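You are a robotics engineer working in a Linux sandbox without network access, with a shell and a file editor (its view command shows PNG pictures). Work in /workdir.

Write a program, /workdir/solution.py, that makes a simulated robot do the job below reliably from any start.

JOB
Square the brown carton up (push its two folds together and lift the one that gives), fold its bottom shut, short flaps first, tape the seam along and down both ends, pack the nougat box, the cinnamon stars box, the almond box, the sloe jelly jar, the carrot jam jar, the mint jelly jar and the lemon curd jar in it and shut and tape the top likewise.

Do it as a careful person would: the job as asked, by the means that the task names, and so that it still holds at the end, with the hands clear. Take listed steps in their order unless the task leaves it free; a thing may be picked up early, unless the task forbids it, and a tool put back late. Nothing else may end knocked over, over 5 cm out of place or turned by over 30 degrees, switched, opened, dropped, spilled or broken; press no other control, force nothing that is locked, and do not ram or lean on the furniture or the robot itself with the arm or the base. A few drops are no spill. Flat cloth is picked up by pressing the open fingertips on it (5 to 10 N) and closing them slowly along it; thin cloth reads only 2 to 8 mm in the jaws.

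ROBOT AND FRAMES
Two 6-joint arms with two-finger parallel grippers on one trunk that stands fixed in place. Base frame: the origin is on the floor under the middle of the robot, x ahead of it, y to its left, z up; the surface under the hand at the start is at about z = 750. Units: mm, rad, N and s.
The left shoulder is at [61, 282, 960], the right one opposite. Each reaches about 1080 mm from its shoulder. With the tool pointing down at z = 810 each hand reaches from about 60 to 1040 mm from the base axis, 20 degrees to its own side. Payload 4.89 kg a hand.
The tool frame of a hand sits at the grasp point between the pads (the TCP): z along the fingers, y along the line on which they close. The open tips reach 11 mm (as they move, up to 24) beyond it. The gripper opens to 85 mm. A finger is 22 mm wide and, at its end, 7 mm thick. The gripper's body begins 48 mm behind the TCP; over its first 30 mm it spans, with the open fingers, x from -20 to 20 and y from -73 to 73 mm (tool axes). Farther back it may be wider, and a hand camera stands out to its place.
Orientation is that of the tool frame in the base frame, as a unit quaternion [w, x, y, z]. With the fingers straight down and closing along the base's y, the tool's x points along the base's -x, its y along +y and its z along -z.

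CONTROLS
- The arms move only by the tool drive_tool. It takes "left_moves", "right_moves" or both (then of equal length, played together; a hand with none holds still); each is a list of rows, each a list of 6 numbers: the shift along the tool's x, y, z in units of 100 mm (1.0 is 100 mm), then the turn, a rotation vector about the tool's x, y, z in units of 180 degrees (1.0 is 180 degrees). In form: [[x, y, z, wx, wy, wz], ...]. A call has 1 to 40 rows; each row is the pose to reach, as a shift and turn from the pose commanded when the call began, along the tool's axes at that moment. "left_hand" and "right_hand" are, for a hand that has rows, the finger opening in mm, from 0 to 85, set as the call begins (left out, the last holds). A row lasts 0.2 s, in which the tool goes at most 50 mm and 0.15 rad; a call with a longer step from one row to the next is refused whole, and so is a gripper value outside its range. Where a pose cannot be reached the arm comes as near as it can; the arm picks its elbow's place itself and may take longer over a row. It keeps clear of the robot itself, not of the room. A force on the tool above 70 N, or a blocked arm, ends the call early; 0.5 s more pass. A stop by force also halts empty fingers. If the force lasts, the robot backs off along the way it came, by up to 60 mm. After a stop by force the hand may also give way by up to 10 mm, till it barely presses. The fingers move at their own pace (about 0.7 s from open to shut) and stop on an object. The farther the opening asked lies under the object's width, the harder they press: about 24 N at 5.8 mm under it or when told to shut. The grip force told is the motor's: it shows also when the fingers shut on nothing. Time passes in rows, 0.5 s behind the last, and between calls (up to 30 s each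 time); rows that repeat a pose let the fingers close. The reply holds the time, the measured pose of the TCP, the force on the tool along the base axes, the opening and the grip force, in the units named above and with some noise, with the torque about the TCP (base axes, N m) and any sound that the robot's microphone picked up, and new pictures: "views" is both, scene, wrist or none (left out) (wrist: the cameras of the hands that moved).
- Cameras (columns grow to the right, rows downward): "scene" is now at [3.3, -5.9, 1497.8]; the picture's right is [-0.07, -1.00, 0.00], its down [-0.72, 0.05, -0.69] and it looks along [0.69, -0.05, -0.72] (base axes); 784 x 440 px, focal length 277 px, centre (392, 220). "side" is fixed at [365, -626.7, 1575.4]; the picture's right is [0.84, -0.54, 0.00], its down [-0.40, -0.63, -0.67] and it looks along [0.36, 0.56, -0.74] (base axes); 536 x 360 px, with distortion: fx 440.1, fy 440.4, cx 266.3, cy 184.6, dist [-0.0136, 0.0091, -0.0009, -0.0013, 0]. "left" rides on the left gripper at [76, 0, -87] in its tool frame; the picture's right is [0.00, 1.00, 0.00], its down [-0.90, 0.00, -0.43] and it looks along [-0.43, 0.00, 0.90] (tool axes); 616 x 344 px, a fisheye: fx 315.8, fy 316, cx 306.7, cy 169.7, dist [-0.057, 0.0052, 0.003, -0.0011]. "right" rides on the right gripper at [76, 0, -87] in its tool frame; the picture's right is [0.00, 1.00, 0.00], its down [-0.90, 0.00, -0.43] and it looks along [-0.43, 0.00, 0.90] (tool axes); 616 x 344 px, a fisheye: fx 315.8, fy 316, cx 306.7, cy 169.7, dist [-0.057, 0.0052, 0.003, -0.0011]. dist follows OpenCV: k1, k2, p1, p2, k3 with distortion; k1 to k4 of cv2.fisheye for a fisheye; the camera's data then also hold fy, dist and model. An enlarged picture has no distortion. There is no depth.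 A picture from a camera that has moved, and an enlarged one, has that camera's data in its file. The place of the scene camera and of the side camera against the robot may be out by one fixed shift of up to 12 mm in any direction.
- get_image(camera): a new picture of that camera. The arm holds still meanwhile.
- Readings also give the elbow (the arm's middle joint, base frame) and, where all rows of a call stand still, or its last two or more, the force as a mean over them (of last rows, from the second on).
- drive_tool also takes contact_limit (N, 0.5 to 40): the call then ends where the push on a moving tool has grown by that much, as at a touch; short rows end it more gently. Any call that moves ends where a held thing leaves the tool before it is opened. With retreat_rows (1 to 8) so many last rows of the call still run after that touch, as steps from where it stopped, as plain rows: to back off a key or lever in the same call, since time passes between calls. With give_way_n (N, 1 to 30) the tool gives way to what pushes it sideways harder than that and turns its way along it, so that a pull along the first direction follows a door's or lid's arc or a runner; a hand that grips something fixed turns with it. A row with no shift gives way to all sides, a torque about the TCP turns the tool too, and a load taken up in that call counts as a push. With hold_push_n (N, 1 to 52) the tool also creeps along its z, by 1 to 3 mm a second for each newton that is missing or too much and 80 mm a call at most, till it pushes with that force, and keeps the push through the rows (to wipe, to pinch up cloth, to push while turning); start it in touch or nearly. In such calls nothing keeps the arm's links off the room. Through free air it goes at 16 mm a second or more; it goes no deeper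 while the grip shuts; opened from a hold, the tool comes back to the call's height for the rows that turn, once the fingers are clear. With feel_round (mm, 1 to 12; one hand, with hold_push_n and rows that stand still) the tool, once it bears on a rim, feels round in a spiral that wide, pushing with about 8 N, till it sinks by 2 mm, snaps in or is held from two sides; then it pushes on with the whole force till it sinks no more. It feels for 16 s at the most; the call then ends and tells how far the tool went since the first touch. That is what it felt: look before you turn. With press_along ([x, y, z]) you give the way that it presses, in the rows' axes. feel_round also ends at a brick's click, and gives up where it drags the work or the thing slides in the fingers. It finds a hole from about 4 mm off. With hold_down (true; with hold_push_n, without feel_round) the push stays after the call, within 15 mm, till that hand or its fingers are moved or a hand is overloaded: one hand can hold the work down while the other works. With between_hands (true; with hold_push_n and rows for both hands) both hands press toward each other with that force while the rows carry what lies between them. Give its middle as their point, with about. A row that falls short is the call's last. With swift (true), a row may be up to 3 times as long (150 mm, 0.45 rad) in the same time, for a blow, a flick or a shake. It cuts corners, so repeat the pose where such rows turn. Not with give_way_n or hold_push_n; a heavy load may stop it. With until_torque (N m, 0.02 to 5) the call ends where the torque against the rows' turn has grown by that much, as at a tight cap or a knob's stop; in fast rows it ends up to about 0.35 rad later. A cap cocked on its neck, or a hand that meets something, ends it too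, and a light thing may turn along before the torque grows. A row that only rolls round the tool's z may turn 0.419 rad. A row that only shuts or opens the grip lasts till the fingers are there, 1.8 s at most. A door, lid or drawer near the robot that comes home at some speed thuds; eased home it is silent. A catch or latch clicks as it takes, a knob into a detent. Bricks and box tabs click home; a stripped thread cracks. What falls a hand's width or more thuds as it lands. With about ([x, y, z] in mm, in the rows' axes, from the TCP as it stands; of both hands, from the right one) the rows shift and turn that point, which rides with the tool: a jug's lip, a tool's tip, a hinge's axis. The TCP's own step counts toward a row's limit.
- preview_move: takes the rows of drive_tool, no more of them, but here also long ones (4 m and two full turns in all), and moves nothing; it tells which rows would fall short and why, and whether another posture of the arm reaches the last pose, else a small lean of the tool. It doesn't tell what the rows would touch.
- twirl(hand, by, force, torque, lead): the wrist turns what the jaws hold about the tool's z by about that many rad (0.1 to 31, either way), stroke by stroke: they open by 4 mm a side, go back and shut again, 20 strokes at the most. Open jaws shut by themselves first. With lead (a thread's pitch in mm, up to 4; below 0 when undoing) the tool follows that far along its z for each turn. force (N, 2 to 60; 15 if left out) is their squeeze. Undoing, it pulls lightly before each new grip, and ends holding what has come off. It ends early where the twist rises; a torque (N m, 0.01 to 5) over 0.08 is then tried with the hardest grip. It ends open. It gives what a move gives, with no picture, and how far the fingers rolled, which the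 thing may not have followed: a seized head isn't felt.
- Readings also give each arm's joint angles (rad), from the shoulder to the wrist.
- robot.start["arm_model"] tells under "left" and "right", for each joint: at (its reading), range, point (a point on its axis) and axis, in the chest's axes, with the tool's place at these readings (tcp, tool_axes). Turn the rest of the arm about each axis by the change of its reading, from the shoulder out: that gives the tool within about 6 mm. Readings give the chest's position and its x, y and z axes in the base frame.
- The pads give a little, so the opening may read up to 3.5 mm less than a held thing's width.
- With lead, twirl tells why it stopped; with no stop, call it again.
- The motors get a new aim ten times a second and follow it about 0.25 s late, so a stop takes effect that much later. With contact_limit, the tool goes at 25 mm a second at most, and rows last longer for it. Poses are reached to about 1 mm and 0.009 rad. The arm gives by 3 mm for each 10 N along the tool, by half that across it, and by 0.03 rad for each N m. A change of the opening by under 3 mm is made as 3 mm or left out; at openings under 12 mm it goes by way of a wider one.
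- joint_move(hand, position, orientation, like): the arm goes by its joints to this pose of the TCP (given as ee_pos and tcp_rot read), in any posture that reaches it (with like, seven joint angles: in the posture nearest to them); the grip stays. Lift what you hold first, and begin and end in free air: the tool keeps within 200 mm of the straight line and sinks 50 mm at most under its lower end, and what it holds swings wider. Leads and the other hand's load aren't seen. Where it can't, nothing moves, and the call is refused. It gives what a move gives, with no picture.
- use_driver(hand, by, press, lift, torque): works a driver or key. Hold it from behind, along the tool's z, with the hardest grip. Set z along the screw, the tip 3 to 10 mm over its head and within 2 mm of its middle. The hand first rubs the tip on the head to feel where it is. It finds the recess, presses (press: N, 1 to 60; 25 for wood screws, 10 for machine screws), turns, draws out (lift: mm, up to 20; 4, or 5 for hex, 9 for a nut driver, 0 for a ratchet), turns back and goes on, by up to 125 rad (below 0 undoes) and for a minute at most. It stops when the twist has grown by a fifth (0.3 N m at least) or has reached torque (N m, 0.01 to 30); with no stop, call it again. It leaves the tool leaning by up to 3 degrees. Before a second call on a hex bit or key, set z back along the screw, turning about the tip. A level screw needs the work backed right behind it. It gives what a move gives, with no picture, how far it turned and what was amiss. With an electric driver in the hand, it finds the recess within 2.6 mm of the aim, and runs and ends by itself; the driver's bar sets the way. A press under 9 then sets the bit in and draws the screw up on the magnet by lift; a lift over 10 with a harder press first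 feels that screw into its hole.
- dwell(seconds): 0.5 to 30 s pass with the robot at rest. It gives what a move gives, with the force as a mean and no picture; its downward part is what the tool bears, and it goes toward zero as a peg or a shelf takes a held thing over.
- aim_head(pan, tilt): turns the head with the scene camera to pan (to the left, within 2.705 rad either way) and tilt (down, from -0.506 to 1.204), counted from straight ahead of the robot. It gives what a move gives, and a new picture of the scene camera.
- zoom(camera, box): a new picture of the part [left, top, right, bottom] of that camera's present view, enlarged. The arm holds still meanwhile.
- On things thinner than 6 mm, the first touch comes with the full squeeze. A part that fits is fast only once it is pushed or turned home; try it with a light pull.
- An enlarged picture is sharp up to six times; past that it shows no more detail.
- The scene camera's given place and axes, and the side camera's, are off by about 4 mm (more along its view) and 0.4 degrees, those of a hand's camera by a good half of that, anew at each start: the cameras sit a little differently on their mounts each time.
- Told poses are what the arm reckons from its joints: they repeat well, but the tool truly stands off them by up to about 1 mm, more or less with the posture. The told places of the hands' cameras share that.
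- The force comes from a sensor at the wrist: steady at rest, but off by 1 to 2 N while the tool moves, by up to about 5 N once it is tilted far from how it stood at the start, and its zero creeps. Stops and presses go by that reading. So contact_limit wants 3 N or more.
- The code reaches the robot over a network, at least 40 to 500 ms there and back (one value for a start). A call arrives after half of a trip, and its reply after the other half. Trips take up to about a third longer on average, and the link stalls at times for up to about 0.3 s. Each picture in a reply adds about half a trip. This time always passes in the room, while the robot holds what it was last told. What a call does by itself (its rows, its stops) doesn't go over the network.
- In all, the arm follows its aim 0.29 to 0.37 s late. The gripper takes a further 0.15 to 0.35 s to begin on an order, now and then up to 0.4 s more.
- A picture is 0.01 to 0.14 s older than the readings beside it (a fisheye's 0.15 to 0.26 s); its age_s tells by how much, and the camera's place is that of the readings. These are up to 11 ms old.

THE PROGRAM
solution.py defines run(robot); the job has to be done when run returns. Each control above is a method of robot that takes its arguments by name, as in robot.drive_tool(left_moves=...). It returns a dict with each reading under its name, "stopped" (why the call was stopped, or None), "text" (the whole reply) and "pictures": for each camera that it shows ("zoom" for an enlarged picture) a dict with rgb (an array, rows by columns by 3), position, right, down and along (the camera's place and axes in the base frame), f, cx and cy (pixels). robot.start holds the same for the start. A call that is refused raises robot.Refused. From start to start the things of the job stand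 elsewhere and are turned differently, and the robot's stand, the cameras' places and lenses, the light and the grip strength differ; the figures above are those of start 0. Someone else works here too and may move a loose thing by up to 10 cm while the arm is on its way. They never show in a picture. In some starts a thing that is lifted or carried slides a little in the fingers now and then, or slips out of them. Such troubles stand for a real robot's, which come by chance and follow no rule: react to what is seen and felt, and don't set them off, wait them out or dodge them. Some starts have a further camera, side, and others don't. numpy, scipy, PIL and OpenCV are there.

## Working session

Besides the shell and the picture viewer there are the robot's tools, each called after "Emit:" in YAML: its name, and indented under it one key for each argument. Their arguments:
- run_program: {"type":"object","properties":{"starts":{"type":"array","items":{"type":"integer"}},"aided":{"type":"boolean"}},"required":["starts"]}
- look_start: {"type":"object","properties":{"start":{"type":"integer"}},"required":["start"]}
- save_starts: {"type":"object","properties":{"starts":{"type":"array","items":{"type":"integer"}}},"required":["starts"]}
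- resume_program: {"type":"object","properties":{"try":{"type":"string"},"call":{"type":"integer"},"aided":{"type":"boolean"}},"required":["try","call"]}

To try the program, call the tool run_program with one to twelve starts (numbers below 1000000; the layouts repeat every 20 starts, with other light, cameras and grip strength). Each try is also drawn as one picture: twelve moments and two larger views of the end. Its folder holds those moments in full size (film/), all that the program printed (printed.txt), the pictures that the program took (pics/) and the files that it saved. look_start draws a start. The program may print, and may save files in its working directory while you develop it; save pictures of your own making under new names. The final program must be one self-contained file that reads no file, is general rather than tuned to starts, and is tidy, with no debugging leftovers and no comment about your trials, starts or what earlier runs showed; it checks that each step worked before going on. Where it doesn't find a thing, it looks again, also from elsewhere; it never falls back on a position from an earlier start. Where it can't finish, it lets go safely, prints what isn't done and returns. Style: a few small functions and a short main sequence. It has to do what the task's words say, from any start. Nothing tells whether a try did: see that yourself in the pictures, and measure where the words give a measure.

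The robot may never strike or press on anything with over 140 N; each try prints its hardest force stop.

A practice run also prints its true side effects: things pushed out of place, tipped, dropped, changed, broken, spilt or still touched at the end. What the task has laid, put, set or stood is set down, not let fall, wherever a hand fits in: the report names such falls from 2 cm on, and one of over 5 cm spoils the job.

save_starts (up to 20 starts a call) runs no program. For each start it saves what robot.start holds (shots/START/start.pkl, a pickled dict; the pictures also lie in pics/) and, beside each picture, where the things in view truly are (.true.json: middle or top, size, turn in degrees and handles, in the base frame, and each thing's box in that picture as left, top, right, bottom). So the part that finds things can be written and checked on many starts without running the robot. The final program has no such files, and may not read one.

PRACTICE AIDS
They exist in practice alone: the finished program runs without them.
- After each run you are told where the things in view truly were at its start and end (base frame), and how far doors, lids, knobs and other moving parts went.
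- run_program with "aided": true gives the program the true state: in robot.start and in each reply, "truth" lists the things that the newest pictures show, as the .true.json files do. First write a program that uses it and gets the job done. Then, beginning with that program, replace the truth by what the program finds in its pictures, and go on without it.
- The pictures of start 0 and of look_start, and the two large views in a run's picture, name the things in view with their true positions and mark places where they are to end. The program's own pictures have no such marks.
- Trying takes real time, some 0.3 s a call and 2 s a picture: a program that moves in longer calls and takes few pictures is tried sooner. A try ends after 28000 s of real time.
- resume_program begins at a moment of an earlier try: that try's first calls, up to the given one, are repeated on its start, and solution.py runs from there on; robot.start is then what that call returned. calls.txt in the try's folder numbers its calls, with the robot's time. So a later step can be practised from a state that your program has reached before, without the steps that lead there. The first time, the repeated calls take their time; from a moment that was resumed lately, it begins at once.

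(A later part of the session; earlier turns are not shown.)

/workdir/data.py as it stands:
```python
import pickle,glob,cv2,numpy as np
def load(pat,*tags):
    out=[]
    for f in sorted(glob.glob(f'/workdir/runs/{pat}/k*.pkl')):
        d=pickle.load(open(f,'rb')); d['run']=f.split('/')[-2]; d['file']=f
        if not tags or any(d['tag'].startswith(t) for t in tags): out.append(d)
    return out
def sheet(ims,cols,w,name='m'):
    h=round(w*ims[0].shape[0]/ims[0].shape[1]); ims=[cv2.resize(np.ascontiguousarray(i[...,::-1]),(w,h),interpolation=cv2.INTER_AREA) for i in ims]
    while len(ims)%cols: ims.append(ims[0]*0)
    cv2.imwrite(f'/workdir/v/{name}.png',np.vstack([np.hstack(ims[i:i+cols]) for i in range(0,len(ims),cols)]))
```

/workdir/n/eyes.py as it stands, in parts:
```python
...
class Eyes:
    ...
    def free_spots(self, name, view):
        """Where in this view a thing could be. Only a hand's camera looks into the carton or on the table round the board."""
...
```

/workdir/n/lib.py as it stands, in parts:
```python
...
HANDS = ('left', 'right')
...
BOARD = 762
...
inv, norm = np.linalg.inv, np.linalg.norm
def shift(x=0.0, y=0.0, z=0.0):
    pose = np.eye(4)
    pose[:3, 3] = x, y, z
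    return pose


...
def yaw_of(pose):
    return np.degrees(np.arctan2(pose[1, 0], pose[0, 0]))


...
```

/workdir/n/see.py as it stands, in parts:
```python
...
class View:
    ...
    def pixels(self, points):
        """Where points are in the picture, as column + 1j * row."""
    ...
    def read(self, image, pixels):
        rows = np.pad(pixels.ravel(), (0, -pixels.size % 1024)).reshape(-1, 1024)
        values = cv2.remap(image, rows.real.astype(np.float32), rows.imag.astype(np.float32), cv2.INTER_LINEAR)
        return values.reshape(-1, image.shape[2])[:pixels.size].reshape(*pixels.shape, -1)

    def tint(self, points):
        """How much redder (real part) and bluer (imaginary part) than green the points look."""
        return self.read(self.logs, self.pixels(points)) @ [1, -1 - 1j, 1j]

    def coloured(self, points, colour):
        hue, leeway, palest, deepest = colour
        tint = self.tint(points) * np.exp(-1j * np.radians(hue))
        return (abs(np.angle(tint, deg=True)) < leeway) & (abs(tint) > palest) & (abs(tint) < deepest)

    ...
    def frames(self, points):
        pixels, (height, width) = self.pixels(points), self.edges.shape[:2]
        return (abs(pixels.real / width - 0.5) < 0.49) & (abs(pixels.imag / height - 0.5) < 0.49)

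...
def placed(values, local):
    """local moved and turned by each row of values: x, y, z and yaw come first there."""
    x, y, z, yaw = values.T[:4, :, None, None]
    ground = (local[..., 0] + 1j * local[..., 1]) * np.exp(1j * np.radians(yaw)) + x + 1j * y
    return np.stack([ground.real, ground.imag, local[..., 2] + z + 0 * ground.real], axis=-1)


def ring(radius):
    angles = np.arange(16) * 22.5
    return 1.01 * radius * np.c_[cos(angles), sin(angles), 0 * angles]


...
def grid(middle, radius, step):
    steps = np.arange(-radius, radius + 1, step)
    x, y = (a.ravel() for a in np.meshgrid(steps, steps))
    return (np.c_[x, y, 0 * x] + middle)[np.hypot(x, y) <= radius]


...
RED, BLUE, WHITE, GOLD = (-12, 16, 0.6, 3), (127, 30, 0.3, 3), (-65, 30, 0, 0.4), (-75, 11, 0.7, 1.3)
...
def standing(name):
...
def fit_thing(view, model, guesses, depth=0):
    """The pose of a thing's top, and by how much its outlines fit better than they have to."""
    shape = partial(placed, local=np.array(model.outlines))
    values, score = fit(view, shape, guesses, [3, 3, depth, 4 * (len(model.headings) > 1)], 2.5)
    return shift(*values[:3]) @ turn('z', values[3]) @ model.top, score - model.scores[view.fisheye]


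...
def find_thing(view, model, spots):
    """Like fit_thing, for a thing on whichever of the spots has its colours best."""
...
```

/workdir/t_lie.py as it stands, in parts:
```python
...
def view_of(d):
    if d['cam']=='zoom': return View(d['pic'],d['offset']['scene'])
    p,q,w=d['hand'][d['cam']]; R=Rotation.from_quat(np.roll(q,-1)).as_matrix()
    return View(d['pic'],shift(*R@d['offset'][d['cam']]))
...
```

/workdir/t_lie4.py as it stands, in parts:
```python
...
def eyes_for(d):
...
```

```bash
cd /workdir && grep -h -B1 "Trouble: the tape" runs/045_start*/log.txt | grep carton | cut -c1-110; awk '/^== tape/{n++} n==1' runs/045_start106/log.txt | head -62 | cut -c1-175
```

```text
   carton False upright (45, 88, 50, 88) [530.9 41.9 -3.2 90.4] err [-2.0 -0.5 -0.2 0.4] q30/33 | lb90 lt90 fb
   carton False upright (45, 88, 50, 88) [531.3 41.9 -3.2 90.0] err [-1.6 0.6 -0.2 -0.0] q29/34 | lb90 lt90 fb
   carton False upright (45, 88, 50, 88) [612.0 38.3 -3.0 90.2] err [0.1 -1.1 -0.0 0.2] q30/35 | rb90 Kb90 Kt9
   carton False bottom up (45, 88, 50, 88) [553.7 0.9 -5.0 90.1] err [0.0 0.7 -0.0 0.2] q32/34 | lb90 fb90 Kb9
   carton False upright (45, 88, 50, 88) [555.7 0.4 -3.1 90.1] err [-1.2 1.0 -0.1 0.1] q29/31 | lb90 fb90 lt90
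   carton False bottom up (45, 88, 50, 88) [527.4 41.8 -5.5 89.7] err [-1.1 -0.4 -0.5 -0.3] q31/33 | Kb90 lb90
== tape the bottom #46 t107 w641
   carton False bottom up (45, 88, 50, 88) [609.5 42.9 -4.4 89.9] err [-0.8 -0.4 -0.4 0.0] q30/39 | lb87 fb44 Kb50 rb87
  #48 t114 R14 [666.4 -203.7 944.9] F[-0.5 0.0 0.6] w44.8 g0.0 
   refit tape g wrist q60 [696.6 -192.7 815.0] err [-0.3 0.2 y-0.1]
  #51 t117 R7 [607.2 -223.8 847.0] F[1.2 -2.6 -0.2] w44.8 g0.0 
  #52 t120 R2 [607.0 -223.5 792.4] F[0.9 -2.6 -0.1] w44.8 g0.0 
  #53 t122 R3 [607.0 -223.5 792.4] F[0.3 -2.9 1.2] w22.0 g39.9 
  #54 t126 R18 [473.4 -118.1 1166.7] F[1.5 -4.1 -7.0] w22.0 g39.5 
   #54 ~ red tape gun [659.0, -204.0, 791.0] -> [521.0, -115.0, 1134.0] yaw 2.0 tilt 93
   gun straight True 2.0 93
   carton True bottom up (45, 88, 50, 88) [609.6 43.0 -4.2 89.2] err [-0.7 -0.3 -0.2 -0.7] q39/31 | lb87 fb44 Kb49 rb87
  #58 t133 L19 [538.3 47.9 954.7] F[0.4 -2.6 8.1] w57.2 g0.8 
  #59 t134 L2 [538.1 47.5 953.7] F[-0.5 -2.5 14.7] w57.6 g3.3 
  #60 t135 L2 [538.1 47.6 953.5] F[-0.5 -2.3 18.7] w58.0 g4.8 
  #61 t139 R12 [794.7 28.0 1074.1] F[0.2 -1.9 -6.1] w22.0 g39.4 
   #61 ~ red tape gun [521.0, -115.0, 1134.0] -> [807.0, 34.0, 1017.0] yaw 145.0 tilt 94
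  #62 t140 R4 [775.2 29.4 1076.2] F[7.9 -1.7 -6.2] w22.0 g39.5 
   #62 ~ red tape gun [807.0, 34.0, 1017.0] -> [789.0, 35.0, 1020.0] yaw 129.0 tilt 94
  #63 t142 R4 [776.0 29.0 1118.0] F[5.8 -2.8 -7.5] w22.0 g39.9 ['heard: rip']
   #63 ~ red tape gun [789.0, 35.0, 1020.0] -> [790.0, 34.0, 1062.0] yaw 135.0 tilt 93
  #64 t144 R7 [647.3 38.7 1137.1] F[1.4 -3.1 -6.0] w22.0 g39.8 
   #64 ~ red tape gun [790.0, 34.0, 1062.0] -> [688.0, 42.0, 1096.0] yaw 3.0 tilt 93
  #65 t145 R3 [648.6 38.7 1130.9] F[3.9 -3.2 0.7] w22.0 g39.5 ['heard: rip']
   #65 ~ red tape gun [688.0, 42.0, 1096.0] -> [691.0, 42.0, 1092.0] yaw 3.0 tilt 93
  #66 t147 R5 [576.4 43.8 1132.4] F[2.4 -3.1 3.1] w22.0 g40.0 
   #66 ~ red tape gun [691.0, 42.0, 1092.0] -> [619.0, 47.0, 1093.0] yaw 3.0 tilt 93
  #67 t148 L1 [513.3 60.2 979.0] F[-0.1 -2.2 -2.7] w62.0 g0.1 
  #68 t152 L12 [686.1 125.4 989.1] F[0.7 -1.3 -0.7] w0.0 g28.9 
  #69 t154 L8 [691.4 69.8 956.5] F[-0.4 -1.5 9.7] w0.0 g30.0 ['heard: snap, rip']
  #70 t155 L2 [691.4 70.0 956.2] F[-2.3 -1.6 19.9] w0.0 g29.6 
  #71 t159 R16 [344.1 61.7 1065.4] F[1.6 -3.8 -6.2] w22.0 g39.8 ['heard: rip, rip']
   #71 ~ red tape gun [619.0, 47.0, 1093.0] -> [399.0, 64.0, 1047.0] yaw 0.0 tilt 92
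  #72 t160 R3 [355.4 60.4 1065.6] F[-5.6 -2.9 -5.9] w22.0 g39.6 
   #72 ~ red tape gun [399.0, 64.0, 1047.0] -> [410.0, 63.0, 1046.0] yaw 0.0 tilt 92
  #73 t163 R10 [402.1 57.2 1056.3] F[-6.3 -3.0 -7.1] w22.0 g39.9 ['heard: snap']
   #73 ~ red tape gun [410.0, 63.0, 1046.0] -> [448.0, 59.0, 1021.0] yaw 1.0 tilt 93
  #74 t164 R2 [374.0 59.2 1066.2] F[1.5 -3.6 -6.7] w22.0 g39.7 
   #74 ~ red tape gun [448.0, 59.0, 1021.0] -> [422.0, 61.0, 1033.0] yaw 0.0 tilt 92
  #75 t167 L8 [631.3 259.9 1098.1] F[0.3 -2.1 -1.2] w0.0 g29.5 R8 [384.1 -60.5 1111.3] F[1.3 -3.1 -6.5] w22.0 g39.7 
   #75 ~ red tape gun [422.0, 61.0, 1033.0] -> [431.0, -58.0, 1078.0] yaw 1.0 tilt 93
  #76 t173 R25 [607.4 -223.2 794.7] F[0.6 -3.9 6.8] w22.0 g39.9 
   #76 ~ red tape gun [431.0, -58.0, 1078.0] -> [661.0, -203.0, 791.0] yaw 2.0 tilt 0
  #77 t175 R3 [607.4 -223.2 794.7] F[0.9 -3.0 -0.2] w44.4 g0.0 
  #78 t177 R4 [607.1 -223.0 961.7] F[1.2 -2.6 -0.8] w44.4 g0.0 
   carton True bottom up (90, 90, 90, 90) [610.8 41.3 -2.9 89.3] err [-1.2 -0.1 0.1 -0.6] q32/29 | lb90 fb90 Kb90 rb90
   taped min -0.01 mean 0.52: 86 83 82 82 80 77 77 76 77 76 -1 -1 1 1 78 -1 2
Trouble: the tape does not lie along the seam and down both ends
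  #81 t180 L3 [631.8 259.5 1097.9] F[0.7 -1.9 -0.6] w10.0 g0.0 R3 [607.4 -222.9 961.6] F[1.5 -2.8 -1.1] w54.4 g0.1 
  #82 t181 L2 [633.7 294.8 1132.9] F[0.7 -1.5 -0.9] w10.0 g0.0 
  #83 t182 R2 [572.6 -225.4 997.3] F[1.0 -2.5 -0.6] w54.4 g0.0 
  #84 t185 L10 [540.1 359.7 1130.4] F[-0.3 -1.1 -0.1] w10.0 g0.1 R10 [539.8 -320.1 1129.8] F[-0.4 0.0 0.3] w54.4 g0.1 
   carton True bottom up (90, 90, 90, 90) [611.0 41.2 -3.0 90.0] err [-1.1 -0.2 0.0 0.1] q32/30 | lb90 fb90 Kb90 rb90
   taped min -0.01 mean 0.53: 85 82 82 81 82 80 80 79 79 79 -0 -1 1 2 78 1 3
  #87 t189 R9 [667.5 -203.8 945.1] F[-0.2 -0.1 0.4] w44.4 g0.0 
   refit tape g wrist q58 [699.1 -192.8 815.0] err [0.0 -0.3 y0.3]
  #90 t192 R7 [610.1 -223.1 847.6] F[0.9 -2.8 0.2] w44.4 g0.0 
  #91 t196 R2 [610.0 -223.1 792.2] F[1.1 -3.1 -0.5] w44.4 g0.1 
  #92 t198 R3 [610.0 -223.1 792.2] F[0.8 -3.2 0.0] w22.0 g39.6 
  #93 t202 R18 [479.3 -123.5 1166.8] F[1.1 -3.6 -6.6] w22.0 g39.8 
   #93 ~ red tape gun [661.0, -203.0, 791.0] -> [525.0, -124.0, 1135.0] yaw -2.0 tilt 91
   gun straight True -1.0 91
   carton False bottom up (90, 90, 90, 90) [610.7 41.4 -2.8 89.7] err [-1.3 -0.0 0.2 -0.2] q30/32 | lb90 fb90 Kb90 rb90
```

```bash
cd /workdir && python3 - <<'EOF'
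from data import *
D=[d for d in load('045_start106','tape the') if d['n']<135]
print([(d['n'],d['cam']) for d in D])
ims=[d['pic']['rgb'][20:420,120:650] for d in D if d['cam']=='zoom' and d['n']>78][:5]+[cv2.resize(d['pic']['rgb'][:,80:540],(530,400)) for d in D if d['cam']=='left'][:1]
sheet(ims,3,500)
EOF
grep -c "L8.*snap" runs/0*/log.txt | grep -v ":0"; grep -h "L8 .*heard" runs/04*/log.txt runs/03*/log.txt | sed 's/.*\[.heard/heard/' | sort | uniq -c
```

```text
[(47, 'zoom'), (50, 'right'), (56, 'right'), (57, 'zoom'), (79, 'zoom'), (80, 'zoom'), (85, 'zoom'), (86, 'zoom'), (89, 'right'), (95, 'right'), (96, 'zoom'), (119, 'zoom'), (120, 'zoom'), (123, 'left')]
runs/037_start40/log.txt:1
runs/045_start106/log.txt:1
      1 heard: snap']
      1 heard: snap, rip']
```

View /workdir/v/m.png

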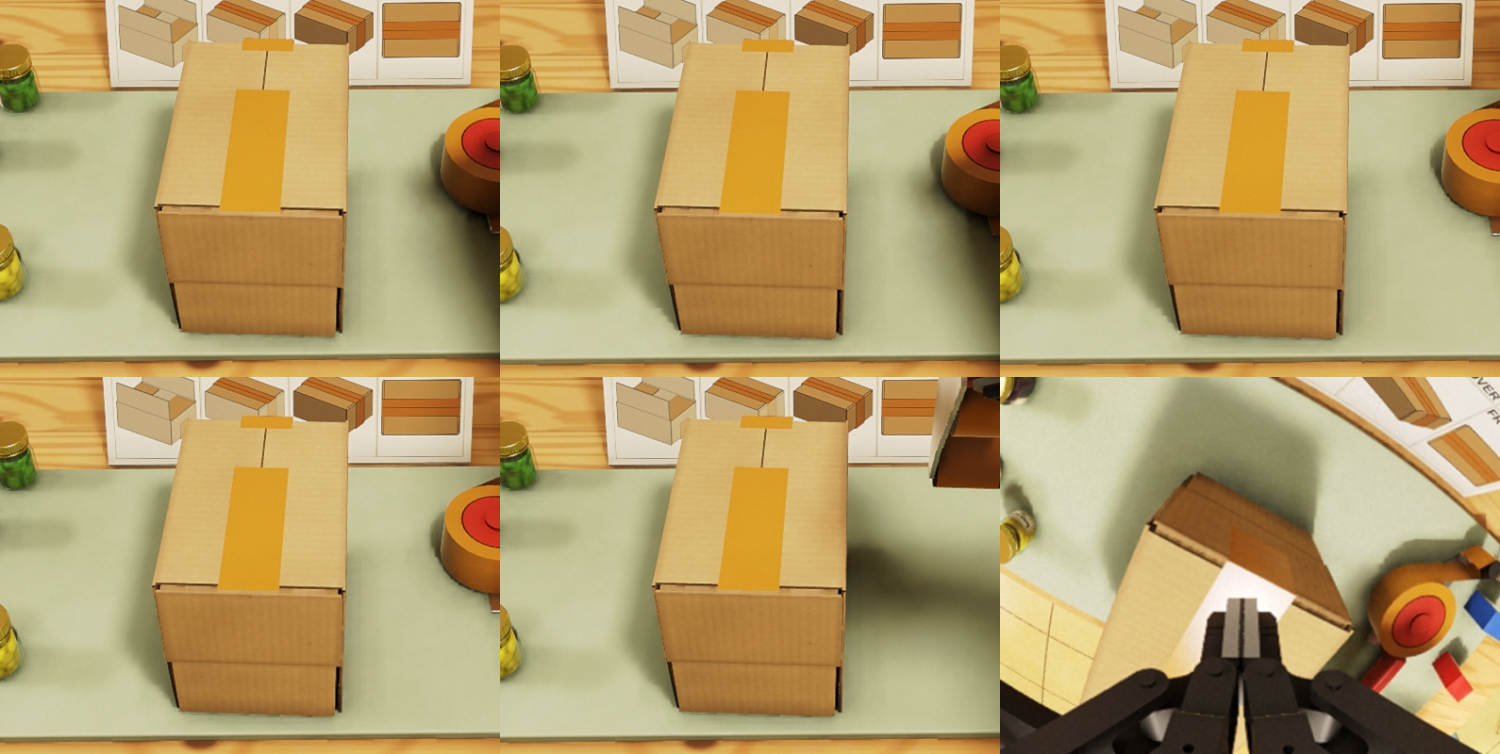

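```bash
cd /workdir && python3 - <<'EOF'
import re,glob,numpy as np
for f in sorted(glob.glob('runs/045*/log.txt'))+['runs/037_start40/log.txt']:
    L=open(f).read().split('\n'); out=[]
    for i,l in enumerate(L):
        if re.search(r' R5 \[',l) and 'w2' in l and '~ red tape' in L[i+1]:
            P=np.array(re.search(r'R5 \[(.*?)\]',l)[1].split(),float); F=re.search(r'F\[(.*?)\]',l)[1].split()
            m=re.search(r'-> \[(.*?)\] yaw (\S+) tilt (\d+)',L[i+1]); G=np.array(m[1].split(','),float)
            nxt=' '.join(L[i:i+8]); Ls=re.search(r'L8 \[(.*?)\] F\[(.*?)\]',nxt)
            out.append(f"d{np.round(G-P).astype(int)} t{m[3]} z{P[2]%1000:.0f} F{F[0]},{F[2]} Lz{Ls[1].split()[2] if Ls else ''} {'SNAP' if 'snap' in nxt else ''}")
    print(f[5:17],' | '.join(out))
EOF
```

```text
045_start103 d[ 42  -3 -39] t90 z132 F1.4,-0.2 Lz957.1  | d[ 42  -2 -39] t90 z60 F1.8,0.5 Lz885.5  | d[ 41  -2 -39] t90 z61 F1.6,0.1 Lz885.7 
045_start104 d[ 41  -2 -39] t90 z132 F-1.2,0.2 Lz957.1  | d[ 41   0 -37] t90 z58 F-0.6,2.9 Lz885.4 
045_start106 d[ 43   3 -39] t93 z132 F2.4,3.1 Lz956.5 SNAP | d[ 40  -1 -38] t90 z131 F2.0,0.4 Lz956.5  | d[ 43   1 -39] t90 z60 F2.9,3.7 Lz884.9 
045_start107 d[ 41  -2 -39] t90 z132 F-2.3,1.7 Lz957.2  | d[ 41  -1 -38] t90 z59 F-2.4,2.3 Lz885.6 
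045_start108 d[ 47  -5 -42] t89 z134 F5.7,9.6 Lz957.5  | d[ 41  -3 -38] t90 z59 F5.1,-0.2 Lz885.9 
045_start110 d[ 41  -2 -39] t90 z132 F0.7,6.7 Lz957.3  | d[ 41  -2 -40] t90 z62 F0.4,4.2 Lz885.7 
045_start111 d[ 41  -4 -37] t90 z130 F-2.0,5.0 Lz957.3  | d[ 41  -2 -38] t90 z60 F-1.7,3.5 Lz885.5 
045_start113 d[ 40  -3 -38] t90 z131 F2.6,1.4 Lz957.6  | d[ 42   0 -39] t90 z60 F2.9,2.9 Lz886.0 
045_start114 d[ 41  -2 -37] t90 z130 F0.6,2.4 Lz957.3  | d[ 42  -1 -38] t90 z59 F0.5,3.5 Lz885.8 
045_start117 d[ 40  -4 -37] t90 z130 F0.6,4.2 Lz956.7  | d[ 42  -1 -37] t90 z58 F0.6,5.6 Lz885.2 
045_start118 d[ 41  -2 -39] t90 z132 F-3.8,-1.0 Lz958.2  | d[ 42  -1 -38] t90 z60 F-2.8,1.0 Lz886.5 
045_start119 d[ 42  -3 -38] t90 z131 F2.7,3.2 Lz956.8  | d[ 42  -2 -39] t90 z60 F2.2,1.2 Lz885.4 
037_start40/ d[ 45  -2 -41] t89 z132 F3.2,13.6 Lz957.6 
```

```bash
cd /workdir && awk '/^== tape/{exit} {print}' runs/045_start107/log.txt | grep -v "^   seek" | cut -c1-200 | head -70
```

```text
== set the cameras #0 t0 w0
  #1 t3 L9 [539.9 359.9 1130.5] F[0.1 0.2 -0.1] w85.2 g0.2 R9 [540.2 -319.7 1130.2] F[0.3 -0.1 -0.4] w85.2 g0.1 
   carton True lying (0, 0, 0, 0) [619.2 11.4 -0.2 2.5] err [14.2 -3.1 -0.2 0.5] q31 | 
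  #5 t12 L8 [599.2 267.6 1020.5] F[-0.4 0.4 0.2] w85.2 g0.1 R8 [599.0 -332.7 1019.9] F[0.0 0.5 -0.4] w85.2 g0.1 
  #10 t19 L4 [748.9 267.2 1019.9] F[-0.3 -0.1 0.1] w85.2 g0.3 R4 [748.6 -331.9 1020.7] F[0.1 0.2 0.1] w85.2 g0.0 
  #15 t25 L3 [748.8 126.7 1019.6] F[-0.3 0.1 -0.1] w85.2 g0.0 R3 [749.5 -192.0 1019.9] F[-0.2 0.1 -0.3] w85.2 g0.0 
  #20 t31 L4 [599.5 128.3 1020.0] F[-0.1 0.5 0.0] w85.2 g0.1 R4 [599.5 -192.9 1019.6] F[0.1 0.1 -0.3] w85.2 g0.2 
  #25 t40 L13 [620.1 353.7 936.2] F[0.0 -0.2 0.2] w65.3 g0.2 R13 [660.1 -250.0 925.1] F[-0.1 0.4 0.4] w65.3 g0.0 
   refit mint j wrist q48 [604.5 352.9 822.6] err [-2.5 -3.1 mint ]
   refit tape g wrist q55 [649.9 -243.2 813.3] err [4.0 -0.3 y0.5]
  #30 t48 L22 [620.4 354.1 935.7] F[0.1 -0.2 0.1] w65.3 g0.1 R22 [660.5 -249.3 925.6] F[0.1 -0.1 -0.3] w65.3 g0.1 
   refit mint j wrist q40 [611.5 351.3 829.1] err [4.5 -4.7 mint ]
   refit tape g wrist q53 [641.2 -242.6 812.6] err [-4.7 0.3 y-0.3]
  #35 t56 L21 [539.6 361.0 1129.8] F[0.2 0.2 -0.1] w65.3 g0.1 R21 [539.0 -319.4 1129.3] F[0.4 -0.2 -0.3] w65.3 g0.0 
   refit mint j scene q39 [620.1 354.2 826.0] err [13.1 -1.8 mint ]
   refit tape g scene q57 [660.0 -249.3 815.0] err [14.1 -6.4 y-0.5]
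   offsets left [-0.8 3.5 -0.2] right [-0.3 4.4 -2.0] -4.4 4.9 -9.6 yaw -0.17
== find the things #36 t56 w220
   carton True lying (0, 0, 0, 0) [608.4 12.8 -0.1 0.2] err [3.4 -1.7 -0.1 -1.8] q32 | 
  #40 t66 L8 [588.2 268.4 1020.0] F[0.2 0.5 0.1] w65.3 g0.1 R8 [588.2 -330.6 1019.5] F[0.4 0.1 -0.3] w65.3 g0.2 
== square the carton up #44 t70 w284
  #45 t75 L11 [588.6 207.7 896.6] F[-0.2 0.3 0.1] w0.0 g24.0 R11 [587.3 -177.2 899.7] F[0.4 0.5 -0.4] w0.0 g26.4 
   carton True lying (0, 0, 0, 0) [608.4 12.9 -0.1 0.2] err [3.4 -1.6 -0.1 -1.8] q31/31 | 
  #47 t82 L25 [588.8 183.1 786.8] F[-0.1 8.0 0.5] w0.0 g22.7 R25 [588.4 -173.0 865.9] F[0.7 -6.1 0.7] w0.0 g21.8 
  #48 t85 L11 [588.2 154.0 798.0] F[-0.3 1.2 -1.4] w0.0 g21.8 R11 [587.6 -78.3 930.5] F[0.9 -0.1 1.3] w0.0 g21.7 
  #49 t88 L8 [588.1 203.8 786.7] F[-0.5 -0.1 -0.1] w0.0 g24.0 R8 [587.7 -161.7 868.2] F[0.8 0.8 -0.4] w0.0 g25.6 
  #50 t89 L3 [568.6 223.6 876.4] F[0.5 0.1 0.1] w0.0 g24.2 R3 [567.5 -186.5 947.7] F[1.0 0.5 -0.5] w0.0 g25.8 
   carton True lying (0, 0, 0, 0) [609.9 15.5 -1.4 36.0] err [2.9 -1.8 -0.4 -0.9] q33/12 | 
== stand it bottom up #51 t89 w418
   carton True lying (0, 0, 0, 0) [610.2 15.7 -1.2 36.3] err [3.2 -1.6 -0.2 -0.6] q33/11 | 
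  #53 t97 L20 [469.0 115.5 817.9] F[0.5 -0.5 -1.3] w38.0 g0.0 R20 [464.9 -84.8 804.1] F[-3.3 0.2 -0.6] w32.0 g0.0 
  #54 t99 L3 [509.1 122.8 811.5] F[0.1 -0.7 -2.4] w38.0 g0.1 R3 [504.8 -77.7 799.2] F[-4.3 0.6 -1.4] w32.0 g0.1 
  #55 t101 L3 [509.1 122.6 811.5] F[0.8 -0.7 -2.2] w3.6 g28.0 R3 [505.1 -77.8 799.2] F[-4.6 0.7 -0.6] w3.6 g27.3 
  #56 t110 L40 [530.6 107.5 998.0] F[0.2 0.1 1.4] w3.6 g27.0 R40 [514.1 -106.6 998.9] F[2.6 -0.3 3.4] w3.6 g27.0 
  #57 t112 L4 [530.3 107.5 997.3] F[0.0 0.1 0.5] w3.6 g27.5 R4 [514.2 -106.5 998.4] F[2.4 -0.5 -0.3] w3.6 g27.5 ['stopped in row 2 (right hand): TOUCH']
  #58 t114 R3 [513.8 -106.4 998.6] F[2.2 -0.6 0.2] w43.9 g0.0 
  #59 t119 L25 [450.6 1.7 997.5] F[-0.8 0.3 -0.9] w3.6 g27.4 R25 [617.9 -190.3 1070.3] F[-0.8 0.0 -0.1] w43.9 g0.1 
  #60 t122 L3 [450.4 1.5 997.5] F[-0.8 -0.1 0.1] w49.7 g0.0 
  #61 t123 L4 [430.1 111.6 1077.7] F[-0.8 -0.4 0.1] w49.7 g0.1 
   carton True bottom up (0, 0, 0, 0) [553.4 12.2 7.6 81.4] err [2.1 -0.3 -0.4 -0.1] q32/9 | 
== fold the bottom shut #62 t123 w628
   carton True bottom up (0, 0, 0, 0) [554.8 12.2 7.7 81.3] err [3.4 -0.3 -0.3 -0.2] q34/27 | 
  #64 t133 L27 [482.7 6.9 950.9] F[-1.9 -1.8 2.4] w0.0 g21.3 R27 [559.9 -22.3 934.1] F[0.9 1.2 3.9] w85.2 g0.1 
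  #65 t137 L14 [532.3 178.2 1050.7] F[-1.1 -0.7 -0.2] w0.0 g25.3 
   carton True bottom up (0, 95, 0, 95) [560.0 -6.0 -5.5 92.4] err [-0.3 -3.4 -0.5 -0.1] q31/30 | rb98 lb97
  #67 t143 L17 [564.5 38.6 956.9] F[-2.3 -0.2 16.6] w0.0 g22.0 
  #68 t144 R4 [559.7 -22.5 1036.4] F[-0.1 -0.5 -0.1] w85.2 g0.0 
  #69 t149 R19 [555.4 -49.9 958.9] F[-1.1 2.4 7.0] w0.0 g21.8 
  #70 t151 L4 [571.5 120.4 1060.2] F[-1.1 -0.1 0.3] w0.0 g25.8 R4 [547.1 -133.2 1060.1] F[-2.1 -0.1 -0.8] w0.0 g26.1 
   carton True bottom up (45, 88, 50, 88) [560.2 -3.3 -4.7 90.1] err [1.1 -1.6 -0.7 -0.0] q38/24 | rb87 lb87 Kb49 fb44
```

```bash
cd /workdir && grep "seek almond" runs/045_start107/log.txt | cut -c1-150; grep -h "   seek" runs/045_*/log.txt | awk '{n=$2; for(i=3;i<=NF;i++) if($i ~ /^s-?[0-9]+$/){print n, substr($i,2); break}}' | sort -k1,1 -k2n | awk '{a[$1]=a[$1] " " $2; c[$1]++} END{for(k in a) print k, substr(a[k],1,40)}'
python3 - <<'EOF'
import re,glob,collections
M=collections.defaultdict(list)
for f in sorted(glob.glob('runs/045*/log.txt')+glob.glob('runs/039*/log.txt')+glob.glob('runs/037*/log.txt')):
    step='';k=0
    for l in open(f):
        if l.startswith('=='): step=l[3:l.index('#')].strip(); k=0
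        m=re.search(r'carton (True|False) (\w+).*?\((.*?)\).* q([\d/]+) ',l)
        if m:
            q=[int(x) for x in m[4].split('/')]; k+=1
            key=(step[:4] if step.startswith('pack') else step,m[2],m[3],m[1],len(q))
            M[key].append((q[0]-q[1] if len(q)>1 else 0,max(q)))
for k,v in M.items():
    print(k,len(v),'margin',sorted(x[0] for x in v)[:6],max(x[0] for x in v),'min q',sorted(x[1] for x in v)[:3])
EOF
```

```text
   seek almond s-4 s-4 w-8 wL-12 w-8 wL-11 w-10 wL-9 w-17 wL-9 w-7 wL-12 w-14 wL-11 w-9 wL-11 w5 wL-1 [546.0 -397.9 822.0] err [-1.0 -4.9 y0.6]
   seek almond s-2 s-2 w-8 wL-13 w7 wL-10 [547.0 -394.0 822.0] err [0.0 -1.0 y-0.5]
tape  24 24 27 27 27 27 27 28 28 28 28 28 28 
sloe  10 10 12 13 14 15 16 16 16 16 16 16 17 
almond  -4 -2 6 6 7 7 7 9 10 10 10 10 10 11 12 
carrot  6 8 10 11 12 12 12 12 13 13 13 13 14 14
cinnam  9 11 12 12 12 12 13 15 15 18 18 20 20 2
mint  2 2 9 9 9 9 10 10 10 10 10 11 11 11 11 
nougat  9 10 10 11 11 12 12 12 13 14 15 15 17 1
lemon  -2 0 3 3 4 5 6 6 7 7 7 8 8 9 9 10 10 10
('set the cameras', 'lying', '0, 0, 0, 0', 'True', 1) 27 margin [0, 0, 0, 0, 0, 0] 0 min q [22, 22, 23]
('find the things', 'lying', '0, 0, 0, 0', 'True', 1) 36 margin [0, 0, 0, 0, 0, 0] 0 min q [30, 31, 31]
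('square the carton up', 'lying', '0, 0, 0, 0', 'True', 2) 74 margin [-1, 0, 0, 0, 0, 0] 28 min q [28, 30, 30]
('stand it bottom up', 'lying', '0, 0, 0, 0', 'True', 2) 37 margin [15, 16, 20, 21, 21, 22] 32 min q [27, 28, 31]
('stand it bottom up', 'bottom', '0, 0, 0, 0', 'True', 2) 34 margin [14, 17, 18, 18, 19, 19] 24 min q [29, 29, 29]
('fold the bottom shut', 'bottom', '0, 0, 0, 0', 'True', 2) 34 margin [2, 2, 3, 3, 4, 4] 12 min q [28, 28, 29]
('fold the bottom shut', 'bottom', '0, 95, 0, 95', 'True', 2) 34 margin [0, 1, 1, 1, 1, 1] 8 min q [28, 28, 28]
('fold the bottom shut', 'bottom', '45, 88, 50, 88', 'True', 2) 34 margin [12, 12, 12, 13, 13, 14] 21 min q [36, 37, 37]
('tape the bottom', 'bottom', '45, 88, 50, 88', 'True', 2) 39 margin [-2, -1, -1, 1, 2, 2] 14 min q [31, 34, 34]
('tape the bottom', 'bottom', '90, 90, 90, 90', 'True', 2) 38 margin [-2, -2, -2, -2, -1, -1] 5 min q [29, 29, 30]
('set the cameras', 'lying', '0, 0, 0, 0', 'True', 2) 9 margin [-20, -20, -19, -19, -16, -14] -6 min q [23, 24, 24]
('tape the bottom', 'bottom', '90, 90, 90, 90', 'False', 2) 2 margin [-3, -2] -2 min q [32, 34]
('tape the bottom', 'bottom', '45, 88, 50, 88', 'False', 2) 18 margin [-11, -11, -10, -9, -9, -9] -2 min q [31, 33, 33]
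('turn the carton over', 'bottom', '90, 90, 90, 90', 'True', 2) 23 margin [7, 7, 8, 9, 11, 12] 18 min q [29, 30, 30]
('turn the carton over', 'upright', '0, 0, 0, 0', 'True', 2) 23 margin [7, 7, 7, 7, 7, 8] 11 min q [30, 30, 30]
('open the top', 'upright', '0, 0, 0, 0', 'True', 2) 23 margin [3, 3, 4, 4, 5, 5] 9 min q [29, 29, 29]
('open the top', 'upright', '-35, 0, -35, 0', 'True', 2) 23 margin [2, 3, 3, 4, 4, 4] 6 min q [29, 30, 30]
('pack', 'upright', '-35, 0, -35, 0', 'True', 1) 157 margin [0, 0, 0, 0, 0, 0] 0 min q [28, 28, 29]
('fold the bottom shut', 'upright', '-35, 0, -35, 0', 'True', 2) 22 margin [6, 8, 8, 9, 9, 9] 12 min q [27, 28, 29]
('fold the bottom shut', 'upright', '-35, 95, -35, 95', 'True', 2) 22 margin [3, 3, 3, 3, 4, 4] 9 min q [27, 27, 27]
('fold the bottom shut', 'upright', '45, 88, 50, 88', 'True', 2) 22 margin [15, 16, 17, 18, 18, 19] 27 min q [41, 41, 43]
('tape the bottom', 'upright', '45, 88, 50, 88', 'True', 2) 24 margin [-1, 0, 5, 7, 8, 10] 18 min q [33, 35, 40]
('tape the bottom', 'upright', '90, 90, 90, 90', 'True', 2) 18 margin [-1, -1, -1, -1, -1, 1] 8 min q [30, 31, 32]
('tape the bottom', 'upright', '45, 88, 50, 88', 'False', 2) 20 margin [-16, -16, -16, -14, -14, -14] -2 min q [31, 33, 33]
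```

```bash
cd /workdir && for f in runs/0{37,39,43,44,45}_*/log.txt; do grep -m1 "carton" $f | sed -E "s/.*\) \[(.*)\] err (.*) \|.*/${f:5:12} \1 err \2/"; done | awk '{n=split($NF,a,"/"); q=a[n]; sub("q","",q); if(q+0<29) print}'
```

```text
045_start108 651.2 76.1 0.4 -0.9 err [-3.8 11.5 0.4 -2.9] q23sed: -e expression #1, char 44: unknown option to 's'
sed: -e expression #1, char 44: unknown option to 's'
sed: -e expression #1, char 44: unknown option to 's'
sed: -e expression #1, char 44: unknown option to 's'
sed: -e expression #1, char 44: unknown option to 's'
sed: -e expression #1, char 44: unknown option to 's'
sed: -e expression #1, char 44: unknown option to 's'
sed: -e expression #1, char 44: unknown option to 's'
sed: -e expression #1, char 44: unknown option to 's'
sed: -e expression #1, char 44: unknown option to 's'
sed: -e expression #1, char 44: unknown option to 's'
sed: -e expression #1, char 44: unknown option to 's'
sed: -e expression #1, char 44: unknown option to 's'
sed: -e expression #1, char 44: unknown option to 's'
sed: -e expression #1, char 44: unknown option to 's'
sed: -e expression #1, char 44: unknown option to 's'
sed: -e expression #1, char 44: unknown option to 's'
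sed: -e expression #1, char 44: unknown option to 's'
sed: -e expression #1, char 44: unknown option to 's'
sed: -e expression #1, char 44: unknown option to 's'
sed: -e expression #1, char 44: unknown option to 's'
sed: -e expression #1, char 44: unknown option to 's'
sed: -e expression #1, char 44: unknown option to 's'
sed: -e expression #1, char 44: unknown option to 's'
sed: -e expression #1, char 44: unknown option to 's'
sed: -e expression #1, char 44: unknown option to 's'
sed: -e expression #1, char 44: unknown option to 's'
sed: -e expression #1, char 44: unknown option to 's'
sed: -e expression #1, char 44: unknown option to 's'
sed: -e expression #1, char 44: unknown option to 's'
sed: -e expression #1, char 44: unknown option to 's'
sed: -e expression #1, char 44: unknown option to 's'
sed: -e expression #1, char 44: unknown option to 's'
sed: -e expression #1, char 44: unknown option to 's'
sed: -e expression #1, char 44: unknown option to 's'
sed: -e expression #1, char 44: unknown option to 's'
sed: -e expression #1, char 44: unknown option to 's'
sed: -e expression #1, char 44: unknown option to 's'
sed: -e expression #1, char 44: unknown option to 's'
sed: -e expression #1, char 44: unknown option to 's'
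sed: -e expression #1, char 44: unknown option to 's'
```

```bash
cd /workdir && python3 - <<'EOF'
import re,glob
for f in sorted(sum((glob.glob(f'runs/{r}_*/log.txt') for r in '035 036 037 038 039 040 041 042 043 044 045'.split()),[])):
    l=[x for x in open(f) if 'carton' in x and ' q' in x][:1]
    if l:
        m=re.search(r'err (\[.*?\]) q([\d/]+)',l[0])
        if m and int(m[2].split('/')[-1])<28: print(f[5:17],m[1],m[2])
EOF
```

```text
035_start46/ [-15.2 8.6 0.1 -2.7] 23
035_start52/ [-12.0 2.9 -0.3 -2.8] 23
035_start53/ [1.1 -5.5 0.0 -2.7] 24
035_start57/ [-10.9 -8.2 0.2 -3.2] 22
036_start63/ [-8.0 10.8 0.5 -6.1] 12/24
037_start42/ [-7.7 -2.4 0.7 -5.8] 17/23
037_start52/ [-12.0 2.9 -0.3 -2.8] 23
037_start57/ [-11.0 -8.2 0.2 -3.1] 22
037_start63/ [-8.0 11.0 0.5 -6.2] 13/24
039_start42/ [-7.5 -2.2 0.7 -5.9] 17/24
039_start52/ [-12.0 2.9 -0.3 -2.8] 23
039_start57/ [-11.0 -8.3 0.3 -3.2] 22
043_start20/ [-9.9 -10.1 -0.0 -3.0] 22
043_start42/ [-7.4 -2.1 0.8 -6.0] 17/24
043_start57/ [-10.9 -8.1 0.3 -3.2] 22
043_start60/ [-7.2 1.4 1.2 -6.5] 20/24
044_start44/ [-7.6 11.8 1.1 -6.0] 21/26
044_start73/ [-9.0 -6.6 -0.2 3.0] 26
045_start108 [-3.8 11.5 0.4 -2.9] 23
```

```bash
cd /workdir && ./mk.sh lib.py see.py eyes.py open.py shut.py pack.py main.py && cat > t_al2.py <<'EOF'
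from t_lie4 import *
ims=[]
for d in load('045_start107','set the','find the'):
    if d['cam']=='left' or d['n'] in (2,) or d['n']>25 and d['n']<37: continue
    if d['offset'] is None: continue
    v=view_of(d); E=eyes_for(d); E.carton=E.home; name='almond box'; t=d['known'][name]; c=np.r_[t['centre'][:2],BOARD]; m=standing(name)
    if not v.frames(c+[0,0,60]): continue
    S=E.free_spots(name,v); U=find_thing(v,m,S); g=np.c_[grid(c,15,3),[t['yaw']]*len(grid(c,15,3))]; T=fit_thing(v,m,g)
    sh=v.coloured(placed(np.array([[*T[0][:2,3],BOARD,yaw_of(T[0])]]),m.patches[0][0][None]),WHITE).mean()
    print(d['n'],d['cam'],'true m%.0f share %.2f'%(100*T[1],sh),'found m%.0f'%(100*U[1]),np.round(U[0][:2,3]-c[:2]) if U[0] is not None else '','nearest spot %.0f'%norm((S-c)[:,:2],axis=1).min(), np.round(v.tint(T[0][:3,3]+ring(8)).mean(),2))
    p=v.pixels(c+[0,0,30]); r=int(70*v.camera['f']/norm(v.eye-c)); im=np.pad(d['pic']['rgb'],((300,300),(300,300),(0,0)))[int(p.imag)+300-r:int(p.imag)+300+r,int(p.real)+300-r:int(p.real)+300+r]; ims.append(im)
sheet(ims,len(ims),170)
EOF
python3 t_al2.py
```

```text
3 zoom true m-4 share 1.00 found m-4 [13. -8.] nearest spot 1 (0.06-0.16j)
4 zoom true m-4 share 1.00 found m-4 [14. -8.] nearest spot 1 (0.06-0.15j)
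9 right true m6 share 1.00 found m6 [-1. -5.] nearest spot 1 (0.08-0.16j)
24 right true m5 share 1.00 found m5 [-1. -5.] nearest spot 1 (0.06-0.07j)
38 zoom true m-1 share 1.00 found m-8 [98. 70.] nearest spot 1 (0.05-0.15j)
39 zoom true m-2 share 1.00 found m-2 [0. 1.] nearest spot 1 (0.06-0.15j)
44 right true m7 share 1.00 found m7 [ 0. -1.] nearest spot 1 (0.08-0.17j)
```

View /workdir/v/m.png

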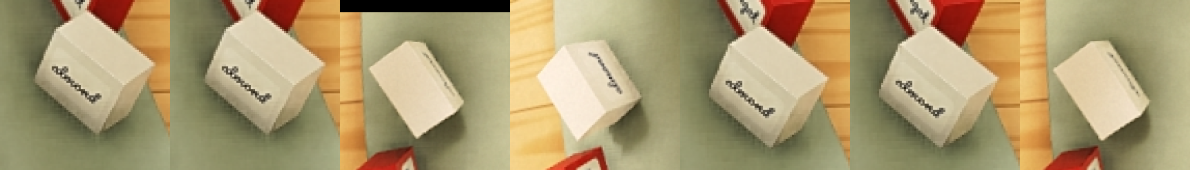

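```bash
cd /workdir && cat > t_al3.py <<'EOF'
from t_lie4 import *
rng=np.random.default_rng(1); name='almond box'; m=standing(name)
D=[d for d in load('039_*','pack','find the')+load('045_*','pack','find the','set the') if (d['cam']=='right' or d['cam']=='zoom' and d['pic']['f']<800 and d['tag'][0]=='f') and d['offset']]
def peaks(v,m,S,n):
    out=[]
    for _ in range(n):
        r=find_thing(v,m,S)
        if r[0] is None: break
        out.append(r); S=S[norm(S[:,:2]-r[0][:2,3],axis=1)>45]
    return max(out,key=lambda r:r[1],default=(None,-1))
V={'as is':lambda v,S:find_thing(v,m,S),'6deg':lambda v,S:find_thing(v,m._replace(headings=range(0,180,6)),S),'3 peaks':lambda v,S:peaks(v,m,S,3)}
R={k:[] for k in V}
for d in D[int(sys.argv[1])::2]:
    t=d['known'][name]; c=np.r_[t['centre'][:2],BOARD]
    if t['centre'][2]>793 or abs(t['centre'][1])<150 and d['tag'][0]=='p': continue
    v=view_of(d); E=eyes_for(d); E.home=shift(*rng.uniform(-2,2,2))@E.home
    if d['tag'][0]!='p': E.carton=E.home
    S=E.free_spots(name,v)
    if not len(S): continue
    g=np.c_[grid(c,6,3),[t['yaw']]*len(grid(c,6,3))]; there=norm((S-c)[:,:2],axis=1).min()<4 and fit_thing(v,m,g)[1]>0
    for k,f in V.items():
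        r=f(v,S); ok=r[1]>0 and norm(r[0][:2,3]-c[:2])<10
        R[k].append(('w' if v.fisheye else 's')+('hit' if ok else 'FALSE' if r[1]>0 else 'miss' if there else 'absent'))
import collections
for k in V: print(k,sorted(collections.Counter(R[k]).items()))
EOF
(timeout 550 python3 t_al3.py 0 > /tmp/a & timeout 550 python3 t_al3.py 1 > /tmp/b; wait); cat /tmp/a /tmp/b | sort
```

```text
3 peaks [('sabsent', 1), ('shit', 18), ('wFALSE', 4), ('wabsent', 21), ('whit', 16), ('wmiss', 3)]
3 peaks [('sabsent', 1), ('shit', 6), ('wFALSE', 2), ('wabsent', 30), ('whit', 21), ('wmiss', 3)]
6deg [('sabsent', 1), ('shit', 18), ('wFALSE', 3), ('wabsent', 21), ('whit', 17), ('wmiss', 3)]
6deg [('sabsent', 1), ('shit', 6), ('wFALSE', 1), ('wabsent', 31), ('whit', 22), ('wmiss', 2)]
as is [('sabsent', 1), ('shit', 18), ('wFALSE', 4), ('wabsent', 21), ('whit', 15), ('wmiss', 4)]
as is [('sabsent', 1), ('shit', 6), ('wFALSE', 2), ('wabsent', 30), ('whit', 20), ('wmiss', 4)]
```

```bash
cd /workdir && cat > t_al4.py <<'EOF'
from t_lie4 import *
rng=np.random.default_rng(1); name='almond box'; m=standing(name)._replace(headings=range(0,180,6)); ims=[]; hit=[]
D=[d for d in load('039_*','pack','find the')+load('045_*','pack','find the','set the') if d['cam'] in HANDS and d['offset']]
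for d in D:
    t=d['known'][name]; c=np.r_[t['centre'][:2],BOARD]
    v=view_of(d); E=eyes_for(d); E.home=shift(*rng.uniform(-2,2,2))@E.home
    if d['tag'][0]!='p': E.carton=E.home
    S=E.free_spots(name,v)
    if not len(S): continue
    r=find_thing(v,m,S)
    if r[1]<=-0.03: continue
    P=placed(np.array([[*r[0][:2,3],r[0][2,3]-60,yaw_of(r[0])]]),m.patches[0][0][None]); sh=v.coloured(P,WHITE).mean()
    L=v.read(v.logs,v.pixels(P)).mean(axis=-1).ravel(); info=(round(100*r[1]),round(sh,2),round(float(L.mean()-np.median(v.logs.mean(axis=2))),2),round(float(L.std()),2),round(float(abs(v.tint(P).mean())),2))
    if norm(r[0][:2,3]-c[:2])<10: hit.append(info); continue
    print(d['file'][-21:],info)
    im=d['pic']['rgb'].copy(); px=v.pixels(placed(np.array([[*r[0][:2,3],r[0][2,3]-60,yaw_of(r[0])]]),np.array(m.outlines))[0,0]); cv2.polylines(im,[np.c_[px.real,px.imag].round().astype(np.int32)],True,(255,0,255),2); ims.append(im)
hit=np.array(hit); print(len(D),len(hit),hit.min(axis=0),hit.max(axis=0),np.sort(hit[:,2])[:8],np.sort(hit[:,3])[-8:]); sheet(ims[:16],4,380)
EOF
timeout 570 python3 t_al4.py
```

```text
/039_start56/k160.pkl (-2, np.float64(0.78), -1.28, 0.29, 0.1)
/039_start65/k115.pkl (-2, np.float64(1.0), 0.67, 0.11, 0.16)
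/039_start75/k102.pkl (-1, np.float64(1.0), 0.72, 0.09, 0.25)
/039_start85/k112.pkl (0, np.float64(0.81), -0.65, 1.59, 0.29)
045_start107/k027.pkl (4, np.float64(0.75), 0.1, 0.05, 0.37)
045_start108/k008.pkl (8, np.float64(0.88), -1.0, 1.37, 0.31)
045_start110/k105.pkl (0, np.float64(0.84), 0.59, 0.1, 0.12)
045_start111/k008.pkl (3, np.float64(0.94), 0.06, 1.21, 0.28)
045_start113/k009.pkl (4, np.float64(0.94), -0.47, 0.08, 0.37)
045_start113/k014.pkl (-2, np.float64(0.81), -0.38, 0.1, 0.39)
045_start114/k011.pkl (6, np.float64(0.0), -1.39, 0.81, 0.84)
045_start114/k104.pkl (-3, np.float64(0.97), 0.51, 0.05, 0.24)
224 40 [0.   0.97 0.26 0.   0.03] [25.    1.    0.82  0.67  0.28] [0.26 0.27 0.29 0.31 0.33 0.46 0.47 0.48] [0.08 0.08 0.08 0.09 0.11 0.11 0.2  0.67]
```

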